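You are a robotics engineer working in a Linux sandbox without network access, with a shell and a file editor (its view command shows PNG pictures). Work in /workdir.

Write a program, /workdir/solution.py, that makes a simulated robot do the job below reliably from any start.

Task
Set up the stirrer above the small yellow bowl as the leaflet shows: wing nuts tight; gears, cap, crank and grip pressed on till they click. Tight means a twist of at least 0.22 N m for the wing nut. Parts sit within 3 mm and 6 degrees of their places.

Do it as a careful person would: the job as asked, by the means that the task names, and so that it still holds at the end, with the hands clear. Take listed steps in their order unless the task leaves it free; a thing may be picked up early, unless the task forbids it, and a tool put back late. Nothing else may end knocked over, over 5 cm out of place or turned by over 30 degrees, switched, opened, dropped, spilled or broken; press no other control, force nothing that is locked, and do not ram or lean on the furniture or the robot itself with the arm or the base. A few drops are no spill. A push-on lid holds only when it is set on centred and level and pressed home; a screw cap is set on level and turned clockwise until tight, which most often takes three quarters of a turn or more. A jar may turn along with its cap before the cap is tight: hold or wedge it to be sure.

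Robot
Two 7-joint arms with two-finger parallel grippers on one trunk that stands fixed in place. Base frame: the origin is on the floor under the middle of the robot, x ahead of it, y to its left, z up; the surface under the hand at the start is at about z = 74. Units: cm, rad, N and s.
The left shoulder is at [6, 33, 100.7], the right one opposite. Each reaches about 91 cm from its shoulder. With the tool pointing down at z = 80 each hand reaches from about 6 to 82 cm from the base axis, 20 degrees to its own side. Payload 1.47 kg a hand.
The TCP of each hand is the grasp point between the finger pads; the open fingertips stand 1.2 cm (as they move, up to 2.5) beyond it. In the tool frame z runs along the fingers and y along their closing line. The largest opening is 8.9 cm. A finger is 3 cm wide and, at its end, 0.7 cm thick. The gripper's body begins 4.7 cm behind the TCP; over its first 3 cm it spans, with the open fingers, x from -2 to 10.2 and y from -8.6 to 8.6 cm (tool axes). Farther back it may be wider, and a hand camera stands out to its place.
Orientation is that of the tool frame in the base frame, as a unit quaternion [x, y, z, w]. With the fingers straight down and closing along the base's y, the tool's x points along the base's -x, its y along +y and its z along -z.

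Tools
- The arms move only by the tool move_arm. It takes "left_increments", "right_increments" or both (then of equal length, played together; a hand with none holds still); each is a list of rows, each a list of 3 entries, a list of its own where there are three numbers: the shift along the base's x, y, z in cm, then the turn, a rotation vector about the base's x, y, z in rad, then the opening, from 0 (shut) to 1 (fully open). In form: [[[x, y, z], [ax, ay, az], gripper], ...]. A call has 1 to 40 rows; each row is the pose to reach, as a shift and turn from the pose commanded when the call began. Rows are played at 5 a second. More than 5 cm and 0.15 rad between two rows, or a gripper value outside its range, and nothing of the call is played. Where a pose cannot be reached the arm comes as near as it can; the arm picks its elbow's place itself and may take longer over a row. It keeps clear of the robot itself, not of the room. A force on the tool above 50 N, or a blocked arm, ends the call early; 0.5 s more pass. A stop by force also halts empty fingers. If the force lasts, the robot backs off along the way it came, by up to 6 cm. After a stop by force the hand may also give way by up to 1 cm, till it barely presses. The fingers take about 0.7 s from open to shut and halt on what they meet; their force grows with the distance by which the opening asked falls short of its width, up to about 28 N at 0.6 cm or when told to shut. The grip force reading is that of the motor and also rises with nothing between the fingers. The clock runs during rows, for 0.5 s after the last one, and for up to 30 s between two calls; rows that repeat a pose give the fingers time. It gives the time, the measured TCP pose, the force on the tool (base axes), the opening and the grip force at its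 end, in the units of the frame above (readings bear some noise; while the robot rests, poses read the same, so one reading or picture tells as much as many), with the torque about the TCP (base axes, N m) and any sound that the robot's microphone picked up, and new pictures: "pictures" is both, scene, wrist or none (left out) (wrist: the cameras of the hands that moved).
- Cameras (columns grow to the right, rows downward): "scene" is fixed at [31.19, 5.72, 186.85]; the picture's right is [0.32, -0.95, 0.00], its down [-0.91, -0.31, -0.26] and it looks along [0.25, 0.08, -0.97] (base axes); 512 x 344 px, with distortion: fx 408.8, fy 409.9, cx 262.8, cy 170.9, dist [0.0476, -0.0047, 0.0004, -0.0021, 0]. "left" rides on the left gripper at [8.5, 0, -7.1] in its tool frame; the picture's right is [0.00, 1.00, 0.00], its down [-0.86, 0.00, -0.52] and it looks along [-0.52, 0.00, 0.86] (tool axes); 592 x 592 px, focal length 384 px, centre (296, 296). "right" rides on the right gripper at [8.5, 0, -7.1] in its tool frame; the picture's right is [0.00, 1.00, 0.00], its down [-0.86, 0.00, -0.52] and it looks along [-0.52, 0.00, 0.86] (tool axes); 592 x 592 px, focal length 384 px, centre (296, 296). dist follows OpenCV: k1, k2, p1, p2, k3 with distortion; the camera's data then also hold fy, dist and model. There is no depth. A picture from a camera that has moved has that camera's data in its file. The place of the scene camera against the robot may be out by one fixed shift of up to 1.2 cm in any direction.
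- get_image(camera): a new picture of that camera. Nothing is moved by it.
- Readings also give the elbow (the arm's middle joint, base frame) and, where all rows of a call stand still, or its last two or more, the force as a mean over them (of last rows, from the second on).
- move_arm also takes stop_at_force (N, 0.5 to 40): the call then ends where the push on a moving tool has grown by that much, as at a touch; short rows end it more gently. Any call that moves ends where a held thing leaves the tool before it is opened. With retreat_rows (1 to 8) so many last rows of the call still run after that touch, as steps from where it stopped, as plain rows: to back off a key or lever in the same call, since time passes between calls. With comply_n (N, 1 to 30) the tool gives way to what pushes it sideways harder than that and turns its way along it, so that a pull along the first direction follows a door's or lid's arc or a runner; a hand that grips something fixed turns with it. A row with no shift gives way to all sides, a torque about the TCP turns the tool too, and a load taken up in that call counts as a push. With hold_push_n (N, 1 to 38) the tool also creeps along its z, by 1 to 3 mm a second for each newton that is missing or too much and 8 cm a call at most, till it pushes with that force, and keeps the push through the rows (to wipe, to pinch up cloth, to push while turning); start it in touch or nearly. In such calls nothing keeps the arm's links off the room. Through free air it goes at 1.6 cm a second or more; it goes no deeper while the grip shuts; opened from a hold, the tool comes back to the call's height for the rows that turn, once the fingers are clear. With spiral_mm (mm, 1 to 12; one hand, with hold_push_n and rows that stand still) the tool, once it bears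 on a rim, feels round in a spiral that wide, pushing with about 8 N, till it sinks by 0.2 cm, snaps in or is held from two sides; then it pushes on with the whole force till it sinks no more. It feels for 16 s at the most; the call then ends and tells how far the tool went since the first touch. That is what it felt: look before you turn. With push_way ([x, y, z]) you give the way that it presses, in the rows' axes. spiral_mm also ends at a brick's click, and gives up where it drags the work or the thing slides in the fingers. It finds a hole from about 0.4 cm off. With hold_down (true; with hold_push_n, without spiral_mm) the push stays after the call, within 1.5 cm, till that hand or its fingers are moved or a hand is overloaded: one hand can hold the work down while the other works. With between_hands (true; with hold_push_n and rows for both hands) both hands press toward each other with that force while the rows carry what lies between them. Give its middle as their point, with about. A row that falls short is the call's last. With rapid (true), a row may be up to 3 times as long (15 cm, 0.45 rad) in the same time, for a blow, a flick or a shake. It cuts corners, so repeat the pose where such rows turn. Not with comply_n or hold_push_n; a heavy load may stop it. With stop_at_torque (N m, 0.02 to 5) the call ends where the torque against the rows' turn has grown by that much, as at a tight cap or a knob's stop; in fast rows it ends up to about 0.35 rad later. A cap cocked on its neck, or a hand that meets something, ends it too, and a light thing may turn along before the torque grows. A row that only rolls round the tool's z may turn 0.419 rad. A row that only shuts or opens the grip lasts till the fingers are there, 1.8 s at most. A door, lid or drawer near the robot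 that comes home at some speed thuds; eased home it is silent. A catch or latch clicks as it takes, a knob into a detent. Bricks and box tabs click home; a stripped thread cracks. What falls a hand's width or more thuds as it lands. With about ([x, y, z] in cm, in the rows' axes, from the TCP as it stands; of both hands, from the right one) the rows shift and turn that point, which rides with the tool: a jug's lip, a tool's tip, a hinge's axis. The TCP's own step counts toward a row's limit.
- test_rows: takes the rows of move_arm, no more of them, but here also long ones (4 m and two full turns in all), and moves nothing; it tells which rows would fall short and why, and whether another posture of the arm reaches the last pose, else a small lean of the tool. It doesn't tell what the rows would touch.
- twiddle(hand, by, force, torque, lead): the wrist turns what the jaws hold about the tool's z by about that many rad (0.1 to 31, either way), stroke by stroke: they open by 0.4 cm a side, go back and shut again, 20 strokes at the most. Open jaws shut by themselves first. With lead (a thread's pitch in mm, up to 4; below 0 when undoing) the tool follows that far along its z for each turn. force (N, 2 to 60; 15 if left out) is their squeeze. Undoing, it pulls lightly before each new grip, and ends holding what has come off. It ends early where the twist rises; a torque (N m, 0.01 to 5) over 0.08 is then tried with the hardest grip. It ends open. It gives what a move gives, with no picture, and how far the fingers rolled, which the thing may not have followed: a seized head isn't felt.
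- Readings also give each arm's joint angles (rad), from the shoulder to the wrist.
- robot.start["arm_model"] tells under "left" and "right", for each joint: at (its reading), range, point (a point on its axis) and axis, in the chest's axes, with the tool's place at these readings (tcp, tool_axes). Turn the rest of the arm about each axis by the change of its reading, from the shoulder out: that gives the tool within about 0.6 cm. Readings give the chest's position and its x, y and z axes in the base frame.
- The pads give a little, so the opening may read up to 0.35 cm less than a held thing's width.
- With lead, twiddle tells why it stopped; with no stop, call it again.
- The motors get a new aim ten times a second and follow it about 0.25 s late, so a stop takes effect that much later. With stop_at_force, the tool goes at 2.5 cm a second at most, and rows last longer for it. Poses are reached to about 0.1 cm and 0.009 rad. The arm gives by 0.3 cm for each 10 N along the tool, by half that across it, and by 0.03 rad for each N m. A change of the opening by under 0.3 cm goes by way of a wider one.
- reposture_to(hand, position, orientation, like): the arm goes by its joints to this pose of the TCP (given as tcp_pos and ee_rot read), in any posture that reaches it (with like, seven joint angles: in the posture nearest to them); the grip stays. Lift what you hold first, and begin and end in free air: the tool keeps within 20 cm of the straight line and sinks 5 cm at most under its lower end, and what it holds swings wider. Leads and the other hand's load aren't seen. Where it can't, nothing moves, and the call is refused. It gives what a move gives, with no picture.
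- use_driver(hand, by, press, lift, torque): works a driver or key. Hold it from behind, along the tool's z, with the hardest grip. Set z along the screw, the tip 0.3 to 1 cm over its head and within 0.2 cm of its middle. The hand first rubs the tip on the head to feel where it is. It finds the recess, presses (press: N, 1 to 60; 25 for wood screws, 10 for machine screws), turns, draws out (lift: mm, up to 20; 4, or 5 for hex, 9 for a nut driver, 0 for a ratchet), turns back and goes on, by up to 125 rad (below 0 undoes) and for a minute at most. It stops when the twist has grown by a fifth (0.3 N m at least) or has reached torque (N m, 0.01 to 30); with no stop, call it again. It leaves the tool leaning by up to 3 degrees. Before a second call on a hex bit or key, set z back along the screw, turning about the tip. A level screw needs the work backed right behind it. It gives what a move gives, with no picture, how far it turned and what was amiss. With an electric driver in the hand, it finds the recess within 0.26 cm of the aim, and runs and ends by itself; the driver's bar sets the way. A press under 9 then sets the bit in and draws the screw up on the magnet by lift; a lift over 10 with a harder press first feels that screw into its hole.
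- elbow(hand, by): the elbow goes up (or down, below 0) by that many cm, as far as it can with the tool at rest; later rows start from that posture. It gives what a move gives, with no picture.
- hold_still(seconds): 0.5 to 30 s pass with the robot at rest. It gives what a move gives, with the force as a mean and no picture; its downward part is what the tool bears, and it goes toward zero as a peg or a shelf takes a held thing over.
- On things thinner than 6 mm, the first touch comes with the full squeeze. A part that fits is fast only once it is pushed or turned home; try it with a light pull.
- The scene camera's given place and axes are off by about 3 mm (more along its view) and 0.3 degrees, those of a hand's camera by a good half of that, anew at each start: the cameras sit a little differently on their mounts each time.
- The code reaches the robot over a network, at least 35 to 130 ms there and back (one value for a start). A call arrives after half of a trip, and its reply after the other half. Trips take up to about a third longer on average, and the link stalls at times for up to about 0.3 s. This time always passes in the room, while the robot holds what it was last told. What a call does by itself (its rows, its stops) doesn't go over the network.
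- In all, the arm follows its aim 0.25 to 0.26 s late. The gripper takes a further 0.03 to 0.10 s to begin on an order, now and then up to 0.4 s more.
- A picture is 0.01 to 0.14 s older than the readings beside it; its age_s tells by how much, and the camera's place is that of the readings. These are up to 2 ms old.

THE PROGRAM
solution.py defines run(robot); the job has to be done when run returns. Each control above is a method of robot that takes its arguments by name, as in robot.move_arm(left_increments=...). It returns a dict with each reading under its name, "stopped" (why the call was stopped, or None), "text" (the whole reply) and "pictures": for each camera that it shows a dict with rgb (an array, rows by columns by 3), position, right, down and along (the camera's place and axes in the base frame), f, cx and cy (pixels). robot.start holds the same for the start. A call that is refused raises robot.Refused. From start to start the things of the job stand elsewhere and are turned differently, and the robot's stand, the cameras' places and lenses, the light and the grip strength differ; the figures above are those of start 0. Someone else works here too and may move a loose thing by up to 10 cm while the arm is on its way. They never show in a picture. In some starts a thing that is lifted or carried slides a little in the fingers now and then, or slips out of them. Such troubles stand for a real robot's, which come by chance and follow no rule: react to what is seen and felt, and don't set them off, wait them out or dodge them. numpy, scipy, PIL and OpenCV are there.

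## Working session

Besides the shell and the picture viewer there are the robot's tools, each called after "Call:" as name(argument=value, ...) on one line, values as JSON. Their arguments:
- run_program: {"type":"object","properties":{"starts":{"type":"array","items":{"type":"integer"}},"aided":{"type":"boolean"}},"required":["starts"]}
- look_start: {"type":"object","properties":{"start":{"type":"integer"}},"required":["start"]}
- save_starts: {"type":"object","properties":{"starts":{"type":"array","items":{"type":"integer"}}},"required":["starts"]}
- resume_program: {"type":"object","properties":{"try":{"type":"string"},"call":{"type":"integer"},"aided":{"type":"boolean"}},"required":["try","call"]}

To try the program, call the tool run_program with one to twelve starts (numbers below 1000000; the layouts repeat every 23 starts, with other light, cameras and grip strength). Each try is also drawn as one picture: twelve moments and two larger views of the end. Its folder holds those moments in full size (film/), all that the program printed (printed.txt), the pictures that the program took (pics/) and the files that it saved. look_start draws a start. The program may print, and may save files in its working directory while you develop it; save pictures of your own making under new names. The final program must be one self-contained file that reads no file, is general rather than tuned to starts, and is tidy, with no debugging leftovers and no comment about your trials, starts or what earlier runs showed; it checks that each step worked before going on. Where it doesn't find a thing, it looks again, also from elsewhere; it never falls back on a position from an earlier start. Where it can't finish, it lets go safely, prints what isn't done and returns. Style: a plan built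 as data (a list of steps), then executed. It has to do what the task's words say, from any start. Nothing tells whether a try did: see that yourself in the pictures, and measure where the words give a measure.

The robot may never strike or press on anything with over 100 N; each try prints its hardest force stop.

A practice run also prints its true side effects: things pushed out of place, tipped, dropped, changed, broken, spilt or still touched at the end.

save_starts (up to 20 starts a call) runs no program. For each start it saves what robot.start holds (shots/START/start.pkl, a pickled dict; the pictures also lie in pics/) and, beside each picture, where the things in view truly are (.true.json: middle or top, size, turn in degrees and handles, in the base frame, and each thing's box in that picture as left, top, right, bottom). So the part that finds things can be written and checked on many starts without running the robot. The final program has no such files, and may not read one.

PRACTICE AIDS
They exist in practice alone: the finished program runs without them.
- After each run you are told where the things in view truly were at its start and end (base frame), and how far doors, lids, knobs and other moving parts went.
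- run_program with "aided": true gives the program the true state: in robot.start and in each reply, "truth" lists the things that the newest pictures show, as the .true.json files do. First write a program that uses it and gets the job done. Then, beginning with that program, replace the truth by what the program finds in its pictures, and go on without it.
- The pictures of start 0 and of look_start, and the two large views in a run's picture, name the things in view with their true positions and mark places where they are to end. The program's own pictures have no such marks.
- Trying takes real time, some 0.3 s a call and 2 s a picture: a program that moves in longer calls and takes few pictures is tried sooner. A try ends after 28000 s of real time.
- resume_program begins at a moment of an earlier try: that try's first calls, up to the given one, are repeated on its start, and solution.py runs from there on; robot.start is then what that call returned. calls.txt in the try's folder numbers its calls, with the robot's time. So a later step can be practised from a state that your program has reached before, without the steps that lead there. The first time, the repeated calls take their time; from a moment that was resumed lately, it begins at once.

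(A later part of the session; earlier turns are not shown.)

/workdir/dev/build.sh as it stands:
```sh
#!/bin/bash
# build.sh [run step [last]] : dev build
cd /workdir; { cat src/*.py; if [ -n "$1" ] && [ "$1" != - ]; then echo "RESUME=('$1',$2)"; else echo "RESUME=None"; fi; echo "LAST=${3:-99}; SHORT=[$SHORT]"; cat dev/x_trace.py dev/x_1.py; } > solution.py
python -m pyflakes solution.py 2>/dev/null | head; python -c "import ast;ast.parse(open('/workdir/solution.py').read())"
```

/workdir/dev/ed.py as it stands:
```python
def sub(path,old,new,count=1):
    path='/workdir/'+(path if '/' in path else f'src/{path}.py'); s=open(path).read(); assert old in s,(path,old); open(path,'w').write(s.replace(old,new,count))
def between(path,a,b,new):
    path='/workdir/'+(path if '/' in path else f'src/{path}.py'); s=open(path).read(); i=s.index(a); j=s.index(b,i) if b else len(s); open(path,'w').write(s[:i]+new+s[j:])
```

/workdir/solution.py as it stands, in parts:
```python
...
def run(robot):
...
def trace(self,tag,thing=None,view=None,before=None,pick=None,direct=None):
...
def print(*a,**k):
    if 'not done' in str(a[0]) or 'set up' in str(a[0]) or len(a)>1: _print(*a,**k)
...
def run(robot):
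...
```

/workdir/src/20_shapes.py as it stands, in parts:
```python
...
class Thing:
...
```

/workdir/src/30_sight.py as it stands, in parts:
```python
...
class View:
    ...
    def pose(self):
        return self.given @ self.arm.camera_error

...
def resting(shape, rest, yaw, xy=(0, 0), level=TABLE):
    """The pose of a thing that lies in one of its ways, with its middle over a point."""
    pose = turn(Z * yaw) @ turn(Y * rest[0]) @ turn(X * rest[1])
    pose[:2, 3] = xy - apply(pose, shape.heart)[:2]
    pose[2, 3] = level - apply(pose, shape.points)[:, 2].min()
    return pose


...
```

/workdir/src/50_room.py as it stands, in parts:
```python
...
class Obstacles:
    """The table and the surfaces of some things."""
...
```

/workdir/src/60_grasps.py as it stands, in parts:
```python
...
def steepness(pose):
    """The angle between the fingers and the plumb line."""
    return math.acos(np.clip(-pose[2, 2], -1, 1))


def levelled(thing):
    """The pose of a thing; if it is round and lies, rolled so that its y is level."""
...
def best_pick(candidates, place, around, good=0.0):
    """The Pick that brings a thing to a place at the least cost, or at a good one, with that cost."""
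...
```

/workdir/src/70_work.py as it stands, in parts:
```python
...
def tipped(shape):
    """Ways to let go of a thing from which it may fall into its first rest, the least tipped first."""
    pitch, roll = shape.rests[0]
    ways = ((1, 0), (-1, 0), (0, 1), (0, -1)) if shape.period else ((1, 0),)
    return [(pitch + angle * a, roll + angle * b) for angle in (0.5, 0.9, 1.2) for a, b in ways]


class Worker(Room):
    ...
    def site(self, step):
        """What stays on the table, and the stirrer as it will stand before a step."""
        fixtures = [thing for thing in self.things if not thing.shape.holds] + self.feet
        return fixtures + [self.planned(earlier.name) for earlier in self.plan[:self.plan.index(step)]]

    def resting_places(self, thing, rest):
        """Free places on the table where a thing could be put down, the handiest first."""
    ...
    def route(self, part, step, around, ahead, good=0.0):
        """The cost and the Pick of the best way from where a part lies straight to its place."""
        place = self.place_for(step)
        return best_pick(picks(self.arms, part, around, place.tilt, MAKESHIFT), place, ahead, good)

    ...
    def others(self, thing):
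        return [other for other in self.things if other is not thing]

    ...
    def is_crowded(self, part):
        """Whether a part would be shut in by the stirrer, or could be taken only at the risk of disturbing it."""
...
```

```bash
cd /workdir; sed -n 270,520p src/30_sight.py
```

```text
    if thing.shape.colour and thing.shape.wires:
        line = np.outer(np.r_[-10.5:-2:0.4, 2:4.5:0.4], Z)
        merit *= 0.5 + 0.6 * view.sample(view.glitter, view.project(apply(thing.pose, line))[None]).mean()
    return merit


def settle(thing, views):
    """Shifts and tips a thing that may lie propped up for as long as its coarse match grows."""
    best = sum(likeness(thing, view) for view in views)
    across = np.cross(Z, thing.pose[:3, 2] + 0.1 * thing.pose[:3, 0])
    ways = np.vstack([np.eye(6)[:3], np.r_[0, 0, 0, 0.15 * Z], np.r_[0, 0, 0, 0.15 * unit(across)]])
    for size in (0.6, 0.6, 0.3, 0.3, 0.15):
        for way, sign in itertools.product(ways if len(views) > 1 else ways[[0, 1, 3]], (1, -1)):
            trial = Thing(thing.shape, moved(thing.pose, sign * size * way))
            merit = sum(likeness(trial, view) for view in views)
            if merit > best + 0.002 and apply(trial.pose, thing.shape.points)[:, 2].min() > TABLE - 0.3:
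                best, thing.pose = merit, trial.pose


def showing(thing, views, others=()):
    """The views in which the middle of a thing is not hidden."""
    others = [other for other in others if other is not thing]
    return [view for view in views if view.shows(thing.heart[None], others)[0]]


def match(thing, views, others=()):
    """How sure it is that a thing is where it is thought to be, from 0 to 1."""
    edges = edge_match([thing], views, others)
    if not thing.shape.colour:
        return edges
    patches = sorted(colour_match(thing, view) for view in views)
    trust = 0.25 if thing.shape is NUT else 0.5     # bright metal mirrors what is round it
    return edges ** (1 - trust) * np.mean(patches[len(patches) // 3:]) ** trust if patches else 0.0


def resting(shape, rest, yaw, xy=(0, 0), level=TABLE):
    """The pose of a thing that lies in one of its ways, with its middle over a point."""
    pose = turn(Z * yaw) @ turn(Y * rest[0]) @ turn(X * rest[1])
    pose[:2, 3] = xy - apply(pose, shape.heart)[:2]
    pose[2, 3] = level - apply(pose, shape.points)[:, 2].min()
    return pose


def find_large(shape, views, middle, span, others=(), yaws=None):
    """Finds a large thing within a span about a point by the level edges on its first solid."""
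    scale, top = 3, shape.solids[0].points[:, 2].max()
    half = int(np.abs(shape.solids[0].points[:, :2]).max() * 1.45 * scale)
    xs, ys = (c + np.arange(-s * scale - half, s * scale + half + 1) / scale for c, s in zip(middle, span))
    grid = np.stack([*np.meshgrid(xs, ys), np.full((len(ys), len(xs)), TABLE + top)], -1)
    edges, count = 0, 0.5
    for view in views:
        pixels = view.project(grid)
        free = np.pad(view.unblocked[2:-2, 2:-2], 2)
        for other in others:
            free &= 1 - view.cover(other.pose, other.shape.solids + other.shape.wires, 3)
        seen = view.sample(free, pixels)[..., None]
        edges = edges + seen * edge_field(view.sample(cv2.GaussianBlur(view.rgb, (0, 0), 1), pixels))
        count = count + seen
    edges = cv2.GaussianBlur((edges / count).astype(np.float32), (0, 0), 0.8)
    points, normals = [], []
    for loop in [shape.solids[0].points] + [rim for rim in shape.rims if abs(rim[0, 2] - top) < 0.6]:
        loop = cv2.convexHull(loop[:, :2].astype(np.float32))[:, 0]
        for a, b in zip(loop, np.roll(loop, -1, 0)):
            line = np.linspace(a, b, int(np.linalg.norm(b - a) * scale) + 1, endpoint=False)
            points += list(line)
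            normals += [math.atan2(*(b - a)[::-1]) + QUARTER] * len(line)
    found = []
    for yaw in np.arange(0, shape.period + 0.01, 0.04) if yaws is None else yaws:
        column, row = (np.array(points) @ turn(Z * yaw)[:2, :2].T * scale + half).round().astype(int).T
        template = np.zeros((2 * half + 1, 2 * half + 1, 2), np.float32)
        template[row, column] = np.c_[np.cos(2 * (np.array(normals) + yaw)), np.sin(2 * (np.array(normals) + yaw))]
        _, best, _, (column, row) = cv2.minMaxLoc(cv2.matchTemplate(edges, template, cv2.TM_CCORR))
        found.append((best, xs[column + half], ys[row + half], yaw))
    _, x, y, yaw = max(found)
    thing = Thing(shape, shift(x, y, TABLE) @ turn(Z * yaw))
    fit([thing], views, others, (8, 6, 4, 3, 2))
    return thing


def yaws_for(shape, rest):
    """The turns about the plumb line that have to be tried for a thing that lies in one of its ways."""
    period = shape.period if not any(np.sin(rest).round(2)) else 2 * np.pi
    return np.arange(0, period + 0.01, min(0.6 / shape.radius + 0.03, 0.3))


def among(spots, point, margin):
    """Whether a point lies over one of some spots."""
    return np.abs(spots - point)[:, :2].max(1).min() < margin


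def patch_guesses(shapes, view, others, spots):
    """Things on the table that would explain the patches of their colour in a view, each with its merit."""
    mask = view.colours[shapes[0].colour].copy()
    if shapes[0].colour in ("grey", "white"):
        for other in others:
            if other.shape in (BASE, BRIDGE, LEAFLET):
                mask &= 1 - view.cover(other.pose, other.shape.solids, 2)
    mask = cv2.morphologyEx(mask, cv2.MORPH_CLOSE, np.ones((3, 3), np.uint8))
    if shapes[0] is not NUT:
        mask = cv2.morphologyEx(mask, cv2.MORPH_OPEN, np.ones((5, 5), np.uint8))
    _, _, stats, centres = cv2.connectedComponentsWithStats(mask)
    for area, centre in zip(stats[1:, cv2.CC_STAT_AREA], centres[1:]):
        spot = view.on_level(centre, TABLE + 1)
        size = area * (np.linalg.norm(spot - view.pose[:3, 3]) / view.focal) ** 2
        if not 0.6 < size < 45 or not among(spots, spot, 1.5):
            continue
        for shape in shapes:
            for rest in shape.rests:
                things = [centred(Thing(shape, resting(shape, rest, yaw)), view, centre) for yaw in yaws_for(shape, rest)]
                merit, thing = max(((likeness(thing, view), thing) for thing in things), key=lambda guess: guess[0])
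                if merit > (0.2 if shape is NUT else 0.4):
                    yield merit, thing


def coloured_spots(shape, rest, views, others, spots):
    """Spots over which the views show the colour of a thing that may lie there: the likeliest, well apart."""
    hearts = spots + Z * (Thing(shape, resting(shape, rest, 0)).heart[2] - TABLE)
    shares, counts = np.zeros(len(spots)), np.full(len(spots), 0.3)
    patches = [view.sample(cv2.GaussianBlur(1.0 * view.colours[shape.colour], (0, 0), 3.5),
                           np.resize(view.project(hearts), (len(spots) // 100 + 1, 100, 2))).ravel()[:len(spots)]
               for view in views]
    some = np.flatnonzero(np.max(patches, axis=0) > 0.3)
    for view, patch in zip(views, patches):
        seen = some[view.shows(hearts[some], others)]
        shares[seen], counts[seen] = shares[seen] + patch[seen], counts[seen] + 1
    votes = shares / counts
    while votes.max() > (0.22 if shape is NUT else 0.4):
        spot = spots[votes.argmax()]
        votes[np.abs(spots - spot).max(1) < 1.2] = 0
        yield spot


def edge_guesses(shape, views, others, spots):
    """Things that would explain the edges round the spots with their colour, each with its merit."""
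    span = np.linspace(-1, 1, 11)
    moves = moves_about(np.zeros(3), np.eye(6)[:2], span, span)
    for rest in shape.rests:
        guesses = []
        for spot in itertools.islice(coloured_spots(shape, rest, views, others, spots), 150):
            things = [Thing(shape, resting(shape, rest, yaw, spot[:2], spot[2])) for yaw in yaws_for(shape, rest)]
            near = sorted(showing(things[0], views, others), key=lambda view: np.linalg.norm(view.pose[:3, 3] - spot))
            scores = np.zeros((len(things), len(moves)))
            for row, thing in zip(scores, things):
                sums, pixels = zip(*[edge_scores(thing, view, (), moves) for view in near[:3]]) if near else ((), ())
                row += sum(sums) / (sum(some.shape[1] for some in pixels) + 20)
            k, move = np.unravel_index(scores.argmax(), scores.shape)
            guesses.append((scores.max(), Thing(shape, moves[move] @ things[k].pose)))
        yield from sorted(guesses, key=lambda guess: -guess[0])[:8]


def centred(thing, view, pixel):
    """Shifts a thing on its level till the middle of its silhouette falls on a pixel."""
    height = thing.heart[2]
    spot = view.on_level(pixel, height)
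    thing.pose = frame(spot - thing.heart) @ thing.pose
    (rows, columns), inside = silhouette(thing, view)
    if inside.any():
        middle = np.mean(np.nonzero(inside), axis=1)[::-1] + (columns.start, rows.start)
        thing.pose = frame(spot - view.on_level(middle, height)) @ thing.pose
    return thing


def reversed_thing(thing):
    """The thing turned end for end about its middle."""
    return Thing(thing.shape, frame(thing.heart) @ turn(Z * np.pi) @ frame(-thing.heart) @ thing.pose)


def judged(thing, views, others, prior=FLAT):
    """Fits a thing to the views that show it, and notes how well they agree."""
    views = showing(thing, views, others)
    fit([thing], views, others, (7, 5, 3, 2), [prior])
    thing.merit = match(thing, views, others) * len(views) / (len(views) + 0.2)
    return thing


def refined(guesses, views, others):
    """Fits of the best guesses, as they lie flat and, if they are long and that is poor, as they may lean."""
    tried = []
    for _, guess in sorted(guesses, key=lambda guess: -guess[0]):
        shape, axis, seen = guess.shape, guess.pose[:3, 2], showing(guess, views, others)
        if sum(other.shape is shape and np.linalg.norm(guess.heart - other.heart) < 0.8 and axis @ other.pose[:3, 2] > 0.95
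               for other in tried) >= 2:
            continue
        tried.append(guess)
        flat = judged(Thing(shape, guess.pose), seen, others)
        yield flat
        if shape is CLAMP or abs(axis[2]) < 0.5 and shape in (CAP, GRIP):
            yield judged(reversed_thing(guess), seen, others)
        if len(seen) > 1 and flat.merit < SURE and shape in (RED, WHITE, CRANK, PILLAR):
            leaning = Thing(shape, guess.pose)
            settle(leaning, seen)
            judged(leaning, seen, others, PROPPED).merit -= 0.1 if leaning.cloud[:, 2].min() > TABLE - 0.3 else 1
            yield leaning


def draped(thing, others):
    """The thing as it would lie on the low things under it."""
    ground = np.vstack([(0, 0, TABLE)] + [other.cloud for other in others])
    ground, cloud = ground[ground[:, 2] < TABLE + 2.5], thing.cloud
    gaps, nearest = cKDTree(ground[:, :2]).query(cloud[:, :2], 12)
    sunk = np.where(gaps < 0.4, ground[nearest, 2], TABLE).max(1) - cloud[:, 2]
    level = thing.pose[:3, 2] * (1, 1, 0)
    tips = np.linspace(-0.3, 0.3, 41) * (np.linalg.norm(level) > 0.9 and thing.shape.radius > 3)
    lifts = (sunk - np.outer(tips, (cloud - cloud.mean(0)) @ level)).max(1)
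    change = frame(cloud.mean(0) + Z * lifts.min()) @ turn(np.cross(level, Z) * tips[lifts.argmin()]) @ frame(-cloud.mean(0))
    return Thing(thing.shape, change @ thing.pose)


def chosen(candidates, wanted, others, least):
    """The best of some candidates that stay clear of each other, as far as they are wanted."""
    found, taken, missing = [], [thing for thing in others if thing.shape in LOOSE], list(wanted)
    for thing in sorted(candidates, key=lambda thing: -thing.merit):
        if thing.merit > least and not any(overlap(thing, other) for other in taken):
            taken.append(thing)
            if thing.shape in missing:
                missing.remove(thing.shape)
                found.append(thing)
    return found, missing


def find_small(wanted, views, others, spots):
    """Finds as many things of each shape as the wanted list names, as far as the views show them on some spots."""
    candidates = []
    for colour in {shape.colour for shape in wanted}:
        shapes = [shape for shape in LOOSE if shape.colour == colour]
        candidates += refined([guess for view in views for guess in patch_guesses(shapes, view, others, spots)], views, others)
    sure, missing = chosen([thing for thing in candidates if among(spots, thing.heart, 0.3)], wanted, others, SURE)
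    for shape in set(missing):
        candidates += refined(edge_guesses(shape, views, others + sure, spots), views, others)
    found = chosen([thing for thing in candidates if among(spots, thing.heart, 0.8)], wanted, others, 0.3)[0]
    for k, thing in enumerate(found):
        rest = others + found[:k] + found[k + 1:]
        lifted = draped(thing, rest)
        if lifted.cloud[:, 2].mean() > thing.cloud[:, 2].mean() + 0.2:
            found[k] = max(judged(thing, views, rest), judged(lifted, views, rest), key=lambda seen: seen.merit)
    return found


def overlap(one, other):
    """Whether the middle of either thing lies within the other."""
    return any(solid.distance(apply(inverse(a.pose), b.heart)) < 0.4
               for a, b in ((one, other), (other, one)) for solid in a.shape.solids + a.shape.wires)
```

```bash
cd /workdir; export OMP_NUM_THREADS=1 OPENBLAS_NUM_THREADS=1; cat > /tmp/e1.py <<'EOF'
from ed import *
between('70_work','        ahead, fallback = Obstacles(self.site(step)), None','    def lying_on', '''        ahead, mountable, others = Obstacles(self.site(step)), [], []
        present = min(shape.rests, key=lambda rest: np.linalg.norm((resting(shape, rest, 0) - levelled(part))[2, :3]))
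        for rest in dict.fromkeys([shape.rests[0], present]) if candidates else ():
            for stop in itertools.islice(self.resting_places(part, rest), 24):
                pick, there = best_pick(candidates[:24], stop, around, 2.5)[1], Thing(shape, stop.pose)
                if pick and self.route(there, step, around, ahead, 3.0)[0] < 3.0:
                    if not self.is_crowded(there):
                        return pick, stop
                    mountable.append((pick, stop))
                elif pick:
                    others.append((pick, stop))
        if candidates and not mountable and part.pose[2, 2] < 0.5 and not shape.wires:
            for rest, drop in itertools.product(tipped(shape), (0.0, 1.5, 3.0)):
                for stop in itertools.islice(self.resting_places(part, rest), 16):
                    stop.drop, stop.steady = drop, False
                    pick = best_pick(sorted(candidates, key=lambda pick: steepness(stop.pose @ pick.grasp))[:6], stop, around, 9)[1]
                    if pick:
                        return pick, stop
        return next(iter(mountable + others), None)

''')
EOF
PYTHONPATH=dev python /tmp/e1.py; (timeout 560 python dev/t_plan.py 13 22 9 0 1 2 > /tmp/p1.txt 2>&1 & timeout 560 python dev/t_plan.py 3 4 5 6 7 8 10 > /tmp/p2.txt 2>&1; wait); cat /tmp/p1.txt /tmp/p2.txt
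```

```text
13: [bri0l 0.2c0.2/0.2c0.3*[65 75]][bow0l 0.6c1.5/0.6c1.5]14s [win0r 0.0c0.1!glide/0.0c0.4]0s [whi3l 0.0c1.1/0.0c0.1*[35 60]][whi0l 0.7c0.5/0.8c0.8]5s [red1l 0.3c1.1/1.3c1.9]2s [cra0r 0.6c0.6/0.6c0.9*[35  0]][cra0l 0.2c0.3/0.2c0.2]3s total 33s
22: [bri0l 0.0c0.1/0.0c0.0*[44 18]][bow1l 0.6c1.5/0.6c1.5]12s [win0r 0.0c0.1/0.0c0.1*[44 -3]][win0l 0.0c0.1/0.0c0.0]2s !glide[whi0l 0.3c0.4/0.3c0.3*[47 57]][whi0l 0.7c0.5/0.8c0.8]5s [red3l 0.4c2.5/0.3c0.2*[47 57]][red0l 0.7c0.5/0.8c0.8]6s [cra0r 0.1c0.3/0.1c0.3*[ 42 -11]][cra0l 0.2c0.2/0.2c0.2]2s total 36s
9: [rim3l 0.0c0.4/0.0c0.9*[55 39]][whi4l 0.3c2.9/0.0c0.2*[44 33]][bow0l 0.6c1.5/0.6c1.5]28s [rim3l 0.0c1.1/0.0c0.2]1s [red0l 0.5c0.8/1.0c1.2]3s [cra0r 0.2c0.2/0.3c0.4*[42 -8]][cra0l 0.2c0.2/0.2c0.2]2s total 47s
0: [bri0r 0.0c0.1/0.0c0.0*[50  6]][whi4l 0.5c3.6/0.5c0.6*[50 30]][bow0l 0.6c1.5/0.6c1.5]24s [win1r 0.0c1.1/0.0c0.1*[50  0]][win0l 0.0c0.1/0.0c0.0]2s [win0r 0.0c0.0/0.0c0.0*[47  3]][win0l 0.0c0.1/0.0c0.2]2s [cra1r 0.1c0.2/0.1c0.1*[47  0]][cra1l 0.2c0.3/0.2c0.2]3s total 47s
1: [win0l 0.0c0.1/0.0c0.1*[ 38 -12]][bow1l 0.6c1.5/0.6c1.5]9s !glide[pil0l 0.4c0.6/0.4c0.3]3s [whi0l 0.6c0.7/1.0c1.2]3s [red2l 0.4c1.0/0.4c0.5*[44 36]][red0l 0.5c0.6/1.0c1.2]8s total 31s
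2: [bri0l 0.0c0.1/0.0c0.1*[65 66]][bow1l 0.6c1.5/0.6c1.5]10s [whi2l 0.4c0.9/0.3c0.4*[35 63]][whi0l 0.7c0.6/0.8c0.8]6s total 25s
3: [red2l 0.6c1.9/0.2c0.2*[56 72]][bow0l 0.6c1.5/0.6c1.5]22s [whi0l 0.9c1.2/0.6c0.4]1s [red0l 0.3c0.4/1.3c1.9]2s [cra1l 1.1c1.9/1.1c1.7*[32 -6]][cra0l 0.2c0.4/0.2c0.3]5s total 40s
4: [bri0l 0.0c0.1/0.0c0.1*[56 60]][bow1l 0.6c1.5/0.6c1.5]11s [whi0l 0.2c0.2/1.2c1.7]2s [red1l 0.5c1.4/1.5c3.5]3s total 27s
5: [bow0l 0.6c1.6/0.6c1.5]4s [win0l 0.4c0.2/0.4c0.3*[ 38 -12]][win0l 0.0c0.1/0.0c0.0]2s [whi0l 0.5c0.4/1.0c1.1]2s [red1l 0.3c0.8/1.3c1.9]2s [cra3l 0.3c1.0/1.3c3.6*[32 66]][cra1l 0.5c0.4/0.4c0.3]4s total 20s
6: [whi0l 0.2c0.1/0.3c0.6*[38  9]][bri0l 0.0c0.1/0.0c0.2*[68 66]][bow1l 0.7c1.5/0.7c1.5]18s [red1l 0.3c1.0/1.5c3.4]3s total 36s
7: [bri0l 0.0c0.1/0.0c0.1*[47 66]][bow1l 0.6c1.5/0.6c1.5]11s [whi0l 0.2c0.5/1.3c1.7]2s [red0l 0.9c2.2/0.6c0.5]4s total 26s
8: [bri0l 0.2c0.2/0.2c0.1*[47 66]][bow1l 0.6c1.5/0.6c1.5]10s [win0r 0.0c0.1/0.0c0.0*[44 -9]][win0l 0.0c0.1/0.0c0.0]3s [win0r 0.2c0.1/0.2c0.1*[44 -9]][win0l 0.0c0.1/0.0c0.0]2s [whi2l 0.4c1.0/0.3c0.2*[32 66]][whi0l 0.7c0.8/0.8c0.7]5s [red3l 0.3c1.2/0.3c0.3*[47 63]][red0l 0.5c0.4/1.0c1.1]6s total 35s
10: [bri0l 0.0c0.1/0.0c0.0*[35  6]][bow1l 0.6c1.5/0.6c1.5]9s [cra3r 0.3c1.0!glide/1.4c2.3*[40 -8]][cra0l 0.2c0.2/0.0c0.1]4s total 25s
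```

```bash
cd /workdir; cat > dev/final.py <<'EOF'
import glob,re,ast,subprocess
text=''.join(open(p).read() for p in sorted(glob.glob('/workdir/src/*.py')))
text=''.join(l for l in text.splitlines(True) if not l.lstrip().startswith('self.trace('))
ast.parse(text); assert 'trace' not in text
open('/workdir/solution.py','w').write(text.rstrip()+'\n')
print(subprocess.run('python -m pyflakes /workdir/solution.py',shell=True,capture_output=True,text=True).stdout, len(text.splitlines()),'lines')
EOF
python dev/final.py; dev/build.sh; cat dev/sum.sh dev/tl.sh dev/lg.sh
```

```text
 2193 lines
#!/bin/bash
# sum.sh batch : troubles and the number of sinks for each step
for r in /workdir/runs/$1_*; do echo "== $(basename $r): $(awk '/== cp/{if(n!="")printf "%s ",n; n=0} / sunk /{n++} END{print n}' $r/log.txt)"; grep -E '!!|RAWX|50 N|thud' $r/log.txt | sed -E 's/ +/ /g; s/the //g' | cut -c1-90 | awk '{k=$0; sub(/^ ?[0-9]+ /,"",k); if(k!=p) printf "%s;", $0; p=k} END{if(NR)print ""}'; done
#!/bin/bash
# tl.sh run : truth of base, bowl and clamps in time
grep -E "T (rim clamp|stirrer base|small folding)|== cp(0[0-9]|10)" /workdir/runs/$1/log.txt | sed -E 's/T rim clamp/C/; s/T stirrer base/base/; s/T small folding bowl/BOWL/; s/== cp.. call [0-9]+/|/; s/ +/ /g; s/\.0 / /g; s/, / /g; s/(left|right) //' | tr '\n' ';'; echo
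#!/bin/bash
# lg.sh run from to [grep -v pattern]
awk -v a=$2 -v b=$3 '$1>=a && $1<=b' /workdir/runs/$1/log.txt | grep -vE "${4:-^$}" | grep -vE '~ row [0-9]+ : force \| $' | sed -E 's/ +/ /g; s/-0\.0+([] ])/0\1/g; s/([[ ])0\.0+([] ])/\10\2/g; s/([[ ])0\.0+([] ])/\10\2/g; s/([[ -])0\.([0-9])/\1.\2/g; s/the readings are.*//; s/stopped \(.*//; s/direct=//; s/ j7.*//; s/^ //' | { [ -n "$TQ" ] && cat || sed -E 's/ T\[[^]]*\]//'; } | cut -c1-130
```

Call:
run_program(starts=[92,94,96,99,100,105,114,102], aided=true)

```text
start 92: the program ran to its end; ended at 1171 s after 634 calls; force stops 0; side effects: none; picture: runs/025_start92/film.png
truly, at the start (base frame, cm): stirrer base middle [66.4, 17.7, 81.7], turned -88.0 degrees; small folding bowl middle [53.0, 51.7, 78.1], turned 80.0 degrees; stirrer bridge middle [52.3, 15.0, 74.6], turned 94.0 degrees; red beater middle [74.4, 59.7, 75.7], turned -103.0 degrees; long pillar middle [59.3, -10.5, 78.1], turned -44.0 degrees; rim clamp middle [44.9, -22.7, 74.5], turned -117.0 degrees; short spacer middle [50.5, -18.4, 75.1], turned 61.0 degrees; white beater middle [82.8, 48.3, 75.7], turned 130.0 degrees; long pillar middle [78.4, -7.3, 78.1], turned -162.0 degrees; rim clamp middle [73.0, -34.3, 74.5], turned 87.0 degrees; short spacer middle [51.4, -13.6, 75.1], turned 2.0 degrees; wing nut middle [61.7, -25.8, 75.1], turned 17.0 degrees; wing nut middle [68.1, -12.7, 75.1], turned 38.0 degrees; beater gear middle [44.0, -12.7, 75.0], turned -99.0 degrees; beater gear middle [48.1, -36.1, 75.0], turned -137.0 degrees; spindle cap middle [63.2, -4.5, 74.7], turned 31.0 degrees
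truly, at the end (base frame, cm): stirrer base middle [66.4, 17.7, 81.7], turned -88.0 degrees; small folding bowl middle [66.4, 17.8, 79.5], turned 23.0 degrees; stirrer bridge middle [66.4, 17.6, 87.3], turned 92.0 degrees; red beater middle [66.5, 14.7, 84.9], turned -162.0 degrees; white beater middle [66.3, 20.4, 84.4], turned -136.0 degrees; long pillar middle [66.9, 4.9, 79.5], turned -114.0 degrees; rim clamp middle [66.9, 6.1, 84.0], turned 93.0 degrees; wing nut middle [66.9, 4.9, 89.0], turned -47.0 degrees; wing nut middle [65.8, 30.4, 89.0], turned -33.0 degrees; beater gear middle [66.3, 20.4, 90.3], turned -43.0 degrees; beater gear middle [66.5, 14.7, 90.3], turned 156.0 degrees; spindle cap middle [66.3, 20.4, 92.1], turned 54.0 degrees; stirrer crank middle [66.8, 12.4, 93.5], turned -85.0 degrees; crank grip middle [67.0, 9.8, 95.7], turned -8.0 degrees
the stirrer is set up

start 94: the program ran to its end; ended at 332 s after 191 calls; force stops 0; side effects: none; picture: runs/025_start94/film.png
truly, at the start (base frame, cm): stirrer base middle [47.8, 17.7, 81.7], turned -97.0 degrees; small folding bowl middle [37.2, 61.1, 78.1], turned 47.0 degrees; stirrer bridge middle [31.9, 20.8, 74.6], turned 94.0 degrees; red beater middle [58.2, 39.0, 83.1], turned 167.0 degrees; long pillar middle [63.7, -8.5, 78.1], turned 84.0 degrees; rim clamp middle [41.7, -21.0, 74.5], turned -132.0 degrees; short spacer middle [45.1, -10.0, 75.1], turned 109.0 degrees; white beater middle [48.1, 39.6, 75.8], turned 94.0 degrees; long pillar middle [37.3, -13.7, 78.1], turned 67.0 degrees; rim clamp middle [49.8, -21.3, 74.5], turned -71.0 degrees; short spacer middle [63.8, 4.8, 75.1], turned -149.0 degrees; wing nut middle [50.3, -3.4, 75.1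], turned -108.0 degrees; wing nut middle [31.4, -20.1, 75.1], turned -132.0 degrees; beater gear middle [30.3, -0.9, 75.0], turned -97.0 degrees; beater gear middle [35.2, -32.5, 75.0], turned -12.0 degrees; stirrer crank middle [64.7, -17.2, 75.6], turned -63.0 degrees
truly, at the end (base frame, cm): stirrer base middle [47.8, 17.7, 81.7], turned -97.0 degrees; small folding bowl middle [47.9, 17.9, 79.5], turned -19.0 degrees; stirrer bridge middle [56.2, -30.1, 74.6], turned 180.0 degrees; red beater middle [58.2, 39.0, 83.1], turned 167.0 degrees; long pillar middle [46.2, 5.1, 79.5], turned 130.0 degrees; rim clamp middle [49.3, 29.1, 84.0], turned -96.0 degrees; short spacer middle [49.5, 30.4, 85.6], turned 93.0 degrees; white beater middle [48.1, 39.6, 75.8], turned 94.0 degrees; long pillar middle [49.5, 30.4, 79.5], turned -165.0 degrees; rim clamp middle [46.4, 6.3, 84.0], turned 82.0 degrees; short spacer middle [63.8, 4.8, 75.1], turned -149.0 degrees; wing nut middle [50.3, -3.4, 75.1], turned -108.0 degrees; wing nut middle [31.4, -20.1, 75.1], turned -132.0 degrees; beater gear middle [30.3, -0.9, 75.0], turned -97.0 degrees; beater gear middle [35.2, -32.5, 75.0], turned -12.0 degrees; spindle cap middle [27.7, -26.1, 74.7], turned 19.0 degrees
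CRASH ValueError('zero-size array to reduction operation maximum which has no identity')

start 96: the program ran to its end; ended at 1175 s after 635 calls; force stops 0; side effects: none; picture: runs/025_start96/film.png
truly, at the start (base frame, cm): stirrer base middle [44.0, 10.5, 81.7], turned -90.0 degrees; small folding bowl middle [35.1, 46.8, 78.1], turned 65.0 degrees; stirrer bridge middle [28.9, 15.9, 74.6], turned -97.0 degrees; red beater middle [63.2, 36.1, 75.8], turned -123.0 degrees; long pillar middle [34.7, -45.7, 78.1], turned 46.0 degrees; rim clamp middle [40.6, -18.9, 74.5], turned -126.0 degrees; short spacer middle [56.8, 7.9, 75.1], turned 133.0 degrees; white beater middle [63.2, 25.2, 75.7], turned -38.0 degrees; long pillar middle [36.0, -30.2, 78.1], turned 77.0 degrees; rim clamp middle [52.6, -39.1, 74.5], turned -51.0 degrees; short spacer middle [46.5, -11.4, 75.1], turned 82.0 degrees; wing nut middle [28.0, -5.1, 75.1], turned 1.0 degrees; wing nut middle [57.0, -21.6, 75.1], turned 21.0 degrees; beater gear middle [31.3, -14.0, 75.0], turned 100.0 degrees; beater gear middle [31.2, -23.0, 75.0], turned 170.0 degrees; spindle cap middle [67.0, -19.2, 74.7], turned -141.0 degrees
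truly, at the end (base frame, cm): stirrer base middle [43.9, 10.4, 81.7], turned -90.0 degrees; small folding bowl middle [43.9, 10.5, 79.5], turned 48.0 degrees; stirrer bridge middle [43.9, 10.4, 87.3], turned 90.0 degrees; long pillar middle [44.0, -2.4, 79.5], turned 164.0 degrees; long pillar middle [44.0, 23.3, 79.5], turned 84.0 degrees; wing nut middle [44.0, 23.2, 89.0], turned -21.0 degrees; wing nut middle [43.9, -2.4, 89.0], turned 18.0 degrees; beater gear middle [43.9, 13.1, 90.3], turned 137.0 degrees; beater gear middle [43.9, 7.6, 90.3], turned -144.0 degrees; spindle cap middle [43.9, 13.1, 92.1], turned -68.0 degrees; stirrer crank middle [43.9, 5.2, 93.5], turned -91.0 degrees; crank grip middle [43.9, 2.6, 95.7], turned -138.0 degrees
the stirrer is set up

start 99: the program ran to its end; ended at 1077 s after 565 calls; force stops 0; side effects: none; picture: runs/025_start99/film.png
truly, at the start (base frame, cm): stirrer base middle [49.5, 15.7, 81.7], turned -87.0 degrees; small folding bowl middle [39.9, 48.5, 78.1], turned -1.0 degrees; stirrer bridge middle [33.2, 14.3, 74.6], turned -103.0 degrees; red beater middle [59.8, 58.6, 75.7], turned -59.0 degrees; long pillar middle [64.1, 12.1, 78.1], turned 70.0 degrees; rim clamp middle [62.4, 28.3, 74.5], turned -28.0 degrees; short spacer middle [65.5, -13.9, 75.1], turned -37.0 degrees; white beater middle [64.0, 44.4, 75.7], turned 33.0 degrees; long pillar middle [62.1, 0.4, 78.1], turned 85.0 degrees; rim clamp middle [33.3, -33.6, 74.5], turned 168.0 degrees; short spacer middle [44.1, -5.3, 75.1], turned 130.0 degrees; wing nut middle [64.7, -4.0, 75.1], turned 1.0 degrees; wing nut middle [44.4, -15.1, 75.1], turned -63.0 degrees; beater gear middle [41.1, -24.0, 75.0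], turned 18.0 degrees; beater gear middle [31.9, -19.0, 75.0], turned -4.0 degrees; spindle cap middle [36.0, -12.6, 74.7], turned 120.0 degrees
truly, at the end (base frame, cm): stirrer base middle [49.5, 15.7, 81.7], turned -87.0 degrees; small folding bowl middle [49.4, 15.8, 79.5], turned -31.0 degrees; stirrer bridge middle [49.5, 15.6, 87.3], turned -87.0 degrees; white beater middle [49.4, 18.4, 84.4], turned -26.0 degrees; long pillar middle [50.1, 2.9, 79.5], turned 85.0 degrees; wing nut middle [50.2, 2.9, 89.0], turned 19.0 degrees; wing nut middle [48.7, 28.5, 89.0], turned -45.0 degrees; beater gear middle [49.6, 12.8, 90.3], turned 35.0 degrees; beater gear middle [49.4, 18.4, 90.3], turned 56.0 degrees; spindle cap middle [49.4, 18.4, 92.1], turned 171.0 degrees; stirrer crank middle [49.7, 10.5, 93.5], turned -87.0 degrees; crank grip middle [49.8, 7.8, 95.7], turned -110.0 degrees
the stirrer is set up

start 100: the program ran to its end; ended at 1067 s after 537 calls; force stops 0; side effects: none; picture: runs/025_start100/film.png
truly, at the start (base frame, cm): stirrer base middle [44.7, 14.3, 81.7], turned -90.0 degrees; small folding bowl middle [33.2, 48.8, 78.1], turned -95.0 degrees; stirrer bridge middle [28.3, 18.8, 74.6], turned -107.0 degrees; red beater middle [60.8, 49.7, 75.7], turned -38.0 degrees; long pillar middle [67.0, -15.1, 78.1], turned 174.0 degrees; rim clamp middle [46.1, -14.3, 74.5], turned -7.0 degrees; short spacer middle [58.1, 1.4, 75.1], turned -173.0 degrees; white beater middle [61.0, 55.7, 75.8], turned -49.0 degrees; long pillar middle [58.1, -22.4, 78.1], turned -167.0 degrees; rim clamp middle [43.8, -24.2, 74.5], turned 102.0 degrees; short spacer middle [25.2, 0.9, 75.1], turned -8.0 degrees;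 wing nut middle [29.0, -24.9, 75.1], turned 68.0 degrees; wing nut middle [43.4, -33.5, 75.1], turned 120.0 degrees; beater gear middle [36.3, -24.6, 75.0], turned -104.0 degrees; beater gear middle [29.6, -14.9, 75.0], turned -97.0 degrees; spindle cap middle [60.1, -11.0, 74.7], turned -62.0 degrees
truly, at the end (base frame, cm): stirrer base middle [44.6, 14.2, 81.7], turned -90.0 degrees; small folding bowl middle [44.4, 14.4, 79.5], turned -109.0 degrees; stirrer bridge middle [44.5, 14.2, 87.3], turned -90.0 degrees; red beater middle [44.5, 11.4, 84.9], turned -124.0 degrees; white beater middle [44.6, 16.9, 84.4], turned 155.0 degrees; long pillar middle [44.6, 1.5, 79.5], turned -98.0 degrees; wing nut middle [44.6, 27.0, 89.0], turned -34.0 degrees; wing nut middle [44.5, 1.4, 89.0], turned -175.0 degrees; beater gear middle [44.5, 11.4, 90.3], turned -77.0 degrees; beater gear middle [44.6, 16.9, 90.3], turned -64.0 degrees; spindle cap middle [44.6, 16.9, 92.1], turned -35.0 degrees; stirrer crank middle [44.5, 9.0, 93.5], turned -90.0 degrees; crank grip middle [44.5, 6.4, 95.7], turned -79.0 degrees
the stirrer is set up

start 105: the program ran to its end; ended at 1090 s after 592 calls; force stops 0; side effects: none; picture: runs/025_start105/film.png
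truly, at the start (base frame, cm): stirrer base middle [53.0, 30.4, 81.7], turned -93.0 degrees; small folding bowl middle [40.8, 62.3, 78.1], turned 72.0 degrees; stirrer bridge middle [36.7, 31.3, 74.6], turned -89.0 degrees; red beater middle [65.0, 49.9, 75.7], turned -21.0 degrees; long pillar middle [30.1, -6.2, 78.1], turned -176.0 degrees; rim clamp middle [44.4, -20.5, 74.5], turned 66.0 degrees; short spacer middle [64.8, -4.6, 75.1], turned 172.0 degrees; white beater middle [67.3, 36.8, 75.7], turned 139.0 degrees; long pillar middle [42.5, 0.4, 78.1], turned -140.0 degrees; rim clamp middle [46.7, -10.0, 74.5], turned 10.0 degrees; short spacer middle [33.6, -13.1, 75.1], turned -90.0 degrees; wing nut middle [38.9, -4.9, 75.1], turned -31.0 degrees; wing nut middle [71.0, -13.1, 75.1], turned -159.0 degrees; beater gear middle [50.4, 6.7, 75.0], turned -134.0 degrees; beater gear middle [54.6, -22.0, 75.0], turned -156.0 degrees; spindle cap middle [51.5, 12.8, 74.7], turned 166.0 degrees
truly, at the end (base frame, cm): stirrer base middle [52.9, 30.4, 81.7], turned -93.0 degrees; small folding bowl middle [53.0, 30.4, 79.5], turned -64.0 degrees; stirrer bridge middle [52.9, 30.4, 87.3], turned 87.0 degrees; long pillar middle [52.2, 17.6, 79.5], turned -88.0 degrees; wing nut middle [53.6, 43.2, 89.0], turned -20.0 degrees; wing nut middle [52.2, 17.6, 89.0], turned -164.0 degrees; beater gear middle [53.0, 33.1, 90.3], turned -60.0 degrees; beater gear middle [52.7, 27.6, 90.3], turned -116.0 degrees; spindle cap middle [53.0, 33.1, 92.1], turned -111.0 degrees; stirrer crank middle [71.0, 2.9, 75.6], turned 80.0 degrees; crank grip middle [32.2, 11.1, 75.4], turned -93.0 degrees
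not done: crank, grip

start 114: the program ran to its end; ended at 1268 s after 649 calls; force stops 0; side effects: none; picture: runs/025_start114/film.png
truly, at the start (base frame, cm): stirrer base middle [60.0, 10.0, 81.7], turned -90.0 degrees; small folding bowl middle [46.1, 45.2, 78.1], turned -57.0 degrees; stirrer bridge middle [46.1, 8.9, 74.6], turned -84.0 degrees; red beater middle [75.8, 31.6, 75.7], turned 6.0 degrees; long pillar middle [75.3, 10.9, 78.1], turned 134.0 degrees; rim clamp middle [54.8, -22.5, 74.5], turned -9.0 degrees; short spacer middle [54.9, -11.1, 75.1], turned 74.0 degrees; white beater middle [77.1, 41.9, 75.8], turned 23.0 degrees; long pillar middle [59.5, -13.2, 78.1], turned 34.0 degrees; rim clamp middle [60.8, -32.6, 74.5], turned 101.0 degrees; short spacer middle [39.0, -1.6, 75.1], turned 59.0 degrees; wing nut middle [73.9, -13.8, 75.1], turned 155.0 degrees; wing nut middle [49.4, -28.4, 75.1], turned -148.0 degrees; beater gear middle [45.7, -18.1, 75.0], turned -43.0 degrees; beater gear middle [40.5, -37.6, 75.0], turned 34.0 degrees; spindle cap middle [36.7, -10.5, 74.7], turned -37.0 degrees
truly, at the end (base frame, cm): stirrer base middle [60.0, 10.0, 81.7], turned -90.0 degrees; small folding bowl middle [59.8, 10.1, 79.5], turned -71.0 degrees; stirrer bridge middle [60.0, 10.0, 87.3], turned -90.0 degrees; wing nut middle [60.0, -2.8, 89.0], turned 171.0 degrees; beater gear middle [60.0, 12.7, 90.3], turned -50.0 degrees; beater gear middle [59.9, 7.2, 90.3], turned -175.0 degrees; spindle cap middle [60.0, 12.7, 92.1], turned 6.0 degrees; stirrer crank middle [59.9, 4.9, 93.5], turned -90.0 degrees; crank grip middle [63.7, -24.7, 75.6], turned -131.0 degrees
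not done: grip

start 102: the program ran to its end; ended at 1064 s after 578 calls; force stops 0; side effects: none; picture: runs/025_start102/film.png
truly, at the start (base frame, cm): stirrer base middle [50.3, 17.1, 81.7], turned -86.0 degrees; small folding bowl middle [41.3, 53.2, 78.1], turned 92.0 degrees; stirrer bridge middle [36.3, 17.9, 74.6], turned -89.0 degrees; red beater middle [30.0, 37.8, 75.7], turned -19.0 degrees; long pillar middle [30.7, -22.4, 78.1], turned -166.0 degrees; rim clamp middle [27.8, -4.9, 74.5], turned 78.0 degrees; short spacer middle [49.7, -14.7, 75.1], turned -85.0 degrees; long pillar middle [74.3, -16.6, 78.1], turned -145.0 degrees; rim clamp middle [43.9, -2.2, 74.5], turned 155.0 degrees; short spacer middle [42.4, -28.1, 75.1], turned -36.0 degrees; wing nut middle [37.1, -31.9, 75.1], turned 151.0 degrees; wing nut middle [44.9, -9.2, 75.1], turned 147.0 degrees; beater gear middle [30.4, -13.9, 75.0], turned 131.0 degrees; beater gear middle [49.0, -32.8, 75.0], turned 84.0 degrees; spindle cap middle [50.5, -4.7, 74.7], turned -23.0 degrees; stirrer crank middle [63.3, -28.9, 75.0], turned -83.0 degrees
truly, at the end (base frame, cm): stirrer base middle [50.2, 17.1, 81.7], turned -86.0 degrees; small folding bowl middle [50.2, 17.2, 79.5], turned 66.0 degrees; stirrer bridge middle [50.3, 17.1, 87.3], turned -86.0 degrees; red beater middle [50.4, 14.3, 84.9], turned 24.0 degrees; long pillar middle [49.4, 29.8, 79.5], turned 176.0 degrees; rim clamp middle [51.1, 5.6, 84.0], turned 95.0 degrees; white beater middle [50.1, 19.9, 84.4], turned -106.0 degrees; long pillar middle [51.1, 4.3, 79.5], turned -131.0 degrees; rim clamp middle [49.4, 28.6, 84.0], turned -86.0 degrees; short spacer middle [51.1, 4.3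, 85.6], turned -15.0 degrees; wing nut middle [51.1, 4.3, 89.0], turned -172.0 degrees; wing nut middle [49.4, 29.9, 89.0], turned 136.0 degrees; beater gear middle [50.1, 19.9, 90.3], turned -82.0 degrees; beater gear middle [50.4, 14.3, 90.3], turned 132.0 degrees; spindle cap middle [50.1, 19.9, 92.1], turned 36.0 degrees; stirrer crank middle [50.6, 11.9, 93.5], turned -87.0 degrees
the stirrer is set up
```

```bash
cd /workdir; dev/sum.sh 025; tail -22 runs/025_start94/log.txt | cut -c1-170; grep -h askew runs/025_*/log.txt | awk '{printf "%s ",$3}'
```

```text
== 025_start100: 2 4 4 5 3 7 3 9 1 4 2 2 3 3 2 3 3
 786 !! white beater is not where it was;
== 025_start102: 2 4 5 7 7 3 6 9 1 1 2 2 21 3 2 3 3
== 025_start105: 2 3 7 11 8 6 12 9 7 1 2 2 3 3 6 0
 979 !! there is no way to take crank;
== 025_start114: 2 8 3 4 6 3 9 10 1 1 2 2 3 3 5 3 0
 255 !! fingers missed rim clamp; 347 ~ row 11 : held thing left tool | heard: thud; 347 !! spacer slipped out; 843 !! white beater slipped out; 974 !! gear is not where it was; 1144 ~ row 11 : held thing left tool | heard: thud; 1144 !! grip slipped out; 1162 !! there is no way to take grip;
== 025_start92: 2 4 3 5 15 7 12 9 5 1 2 2 4 3 6 3 3
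 163 !! pillar slipped out; 301 !! fingers missed rim clamp;
== 025_start94: 2 6 3 3 3 6 0
 289 !! fingers missed spacer; 332 !! lution.py", line 1290, in search_table;
== 025_start96: 2 3 3 8 3 3 3 9 1 1 2 2 3 3 5 3 3
 73 !! bridge slipped out; 153 !! pillar slipped out; 767 !! red beater slipped out; 904 !! fingers missed cap; 964 !! crank slipped out;
== 025_start99: 2 3 3 25 9 3 3 9 1 1 2 2 7 3 5 14 3
  322    sunk spacer d[0.06 -0.02 0.05][0.0 -0.1 0.2] w 2.19 F[-0.3 -0.2 -0.8] T[0.01 0.00 0.02] j7 0.20
  326       T short spacer [49.5, 30.4, 85.6] 93.0 0
  326 stirrer 0.57 262 [-0.02 -0.01 -0.    0.  ]
  326    mounted spacer d[0.02 -0.08 -0.00][-0.1 0.1 0.0] edge 0.75 col 0.37 #28
  326    carrier tips d[0.01 -0.00 -0.00][-0.0 0.0 -0.0] edge 0.52 #28
  326 == cp06 call 187 right spacer
  332 search 18 
  332 !! lution.py", line 1290, in search_table
    self.search(shape, [self.base.pose[:3, 3] + (x, side * y, 0) for x, y in SEARCH])
    ~~~~~~~~~~~^^^^^^^^^^^^^^^^^^^^^^^^^^^^^^^^^^^^^^^^^^^^^^^^^^^^^^^^^^^^^^^^^^^^^^
  File "solution.py", line 1280, in search
    thing = self.find_near(shape, spot)
  File "solution.py", line 1269, in find_near
    self.chart_table(views)
    ~~~~~~~~~~~~~~~~^^^^^^^
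  File "solution.py", line 1202, in chart_table
    table = np.isin(labels, np.flatnonzero(near > 0.2 * near[1:].max())) & (labels > 0)
                                                        ~~~~~~~~~~~~^^
    return umr_maximum(a, axis, None, out, keepdims, initial, where)
ValueError: zero-size array to reduction operation maximum which has no identity

-0.9 1.8 -0.9 0.7 -1.5 2.9 -1.5 1.9 -1.2 1.1 -1.2 1.1 -1.6 0.1 -1.6 1.4 -1.8 0.4 -1.5 0.4 -0.8 1.3 -0.8 2.1 -1.5 1.1 -1.3 0.7 
```

```bash
cd /workdir; dev/lg.sh 025_start94 0 332 'sunk|carrier|   T |above|anchor|held ' | cut -c1-120 | head -90
```

```text
7 base .82
31 survey 18 ['[-.10 -.05 -.01][0 0 -.1]', '[.11 -.04 -.04][.1 -.1 .1]']
31 route bridge right False hold 0 cost .18 steep 0 open 7.2 at [31.9 20.9 74.0]
62 hover bridge d[-.02 .04 0][.1 0 0] edge .77 #1
69 closed bridge w 5.21 F[0 .2 .6]
80 RAW stopped in row 9 (right hand): the force on the tool changed by as much as was asked; the commanded pose now lies
80 down bridge d[.11 -.06 .01][.1 0 .1] w 5.21 F[-.9 -.3 -1.2]
84 == cp00 call 37 bowl
84 route 3.0 bowl left True hold 1 cost 1.51 steep .63 open 3.2 at [37.3 61.1 74.0]
90 hover bowl d[-.02 -.01 -.01][.3 0 0] edge .70 #4
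96 closed bowl w 1.04 F[-.2 .1 -.4]
103 stirrer .62 321 [-.06 -.02 0. -0. ]
115 stirrer .65 289 [-.01 -.03 0. 0. ]
115 mounted bowl d[.08 .14 -.05][0 -.1 0] edge .70 #7
115 == cp01 call 56 left pillar
115 route .1 pillar left True hold 0 cost .05 steep 0 open 4.2 at [37.3 -13.6 74.0]
121 hover pillar d[.01 -.03 0][0 0 0] edge .87 col .46 #8
128 closed pillar w 2.14 F[0 -.2 -.1]
135 stirrer .62 266 [-.02 .09 -0. -0. ]
162 stirrer .59 299 [-.02 .04 -0. 0. ]
162 mounted pillar d[.04 -.04 .01][.5 0 0] edge .77 col .53 #11
162 == cp02 call 86 right pillar
162 route .1 pillar right True hold 0 cost .05 steep 0 open 4.2 at [63.8 -8.4 74.0]
168 hover pillar d[-.07 -.08 0][0 .1 0] edge .71 col .87 #12
174 closed pillar w 2.16 F[-.3 -.1 0]
178 stirrer .61 145 [-.1 -.05 0. 0. ]
195 mounted pillar d[-.05 .01 -.01][-.2 -.1 0] edge .74 col .85 #15
195 == cp03 call 106 left rim clamp
195 route .3 rim clamp left True hold 0 cost .19 steep 0 open 4.6 at [42.6 -20.0 74.0]
202 hover rim clamp d[-.02 -.06 0][0 0 0] edge .87 col .95 #16
209 closed rim clamp w 2.64 F[-.1 0 -.2]
215 stirrer .62 386 [ .05 .07 -0. -0. ]
230 stirrer .55 341 [-.02 .05 -0. -0. ]
230 mounted rim clamp d[-.04 -.07 -.02][.4 .2 .8] edge .84 col .84 #19
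230 == cp04 call 128 right rim clamp
230 route .3 rim clamp right True hold 0 cost .11 steep 0 open 4.6 at [49.4 -20.0 74.0]
236 hover rim clamp d[-.03 -.11 0][0 0 .2] edge .86 col .91 #20
243 closed rim clamp w 2.61 F[-.2 .2 -.2]
252 stirrer .53 398 [-.05 -.01 0. -0. ]
266 stirrer .53 369 [-.04 -.05 0. 0. ]
266 mounted rim clamp d[.04 -.03 0][.3 .1 -.7] edge .84 col .73 #23
266 == cp05 call 148 left spacer
266 route .1 spacer left True hold 0 cost .07 steep 0 open 4.2 at [45.1 -9.9 74.0]
273 hover spacer d[-.06 -.07 0][0 0 0] edge .84 col .40 #24
280 closed spacer w .03 F[-.1 0 .3]
289 search 17 
289 !! the fingers missed the spacer
289 route .1 spacer left True hold 0 cost .06 steep 0 open 4.2 at [50.8 -15.8 74.0]
292 hover spacer d[.02 -.03 0][0 0 0] edge .80 col .50 #25
297 closed spacer w 2.19 F[.1 -.1 0]
303 stirrer .60 299 [ .04 -.02 -0. 0. ]
326 stirrer .57 262 [-.02 -.01 -0. 0. ]
326 mounted spacer d[.02 -.08 0][-.1 .1 0] edge .75 col .37 #28
326 == cp06 call 187 right spacer
332 search 18 
332 !! lution.py", line 1290, in search_table
```

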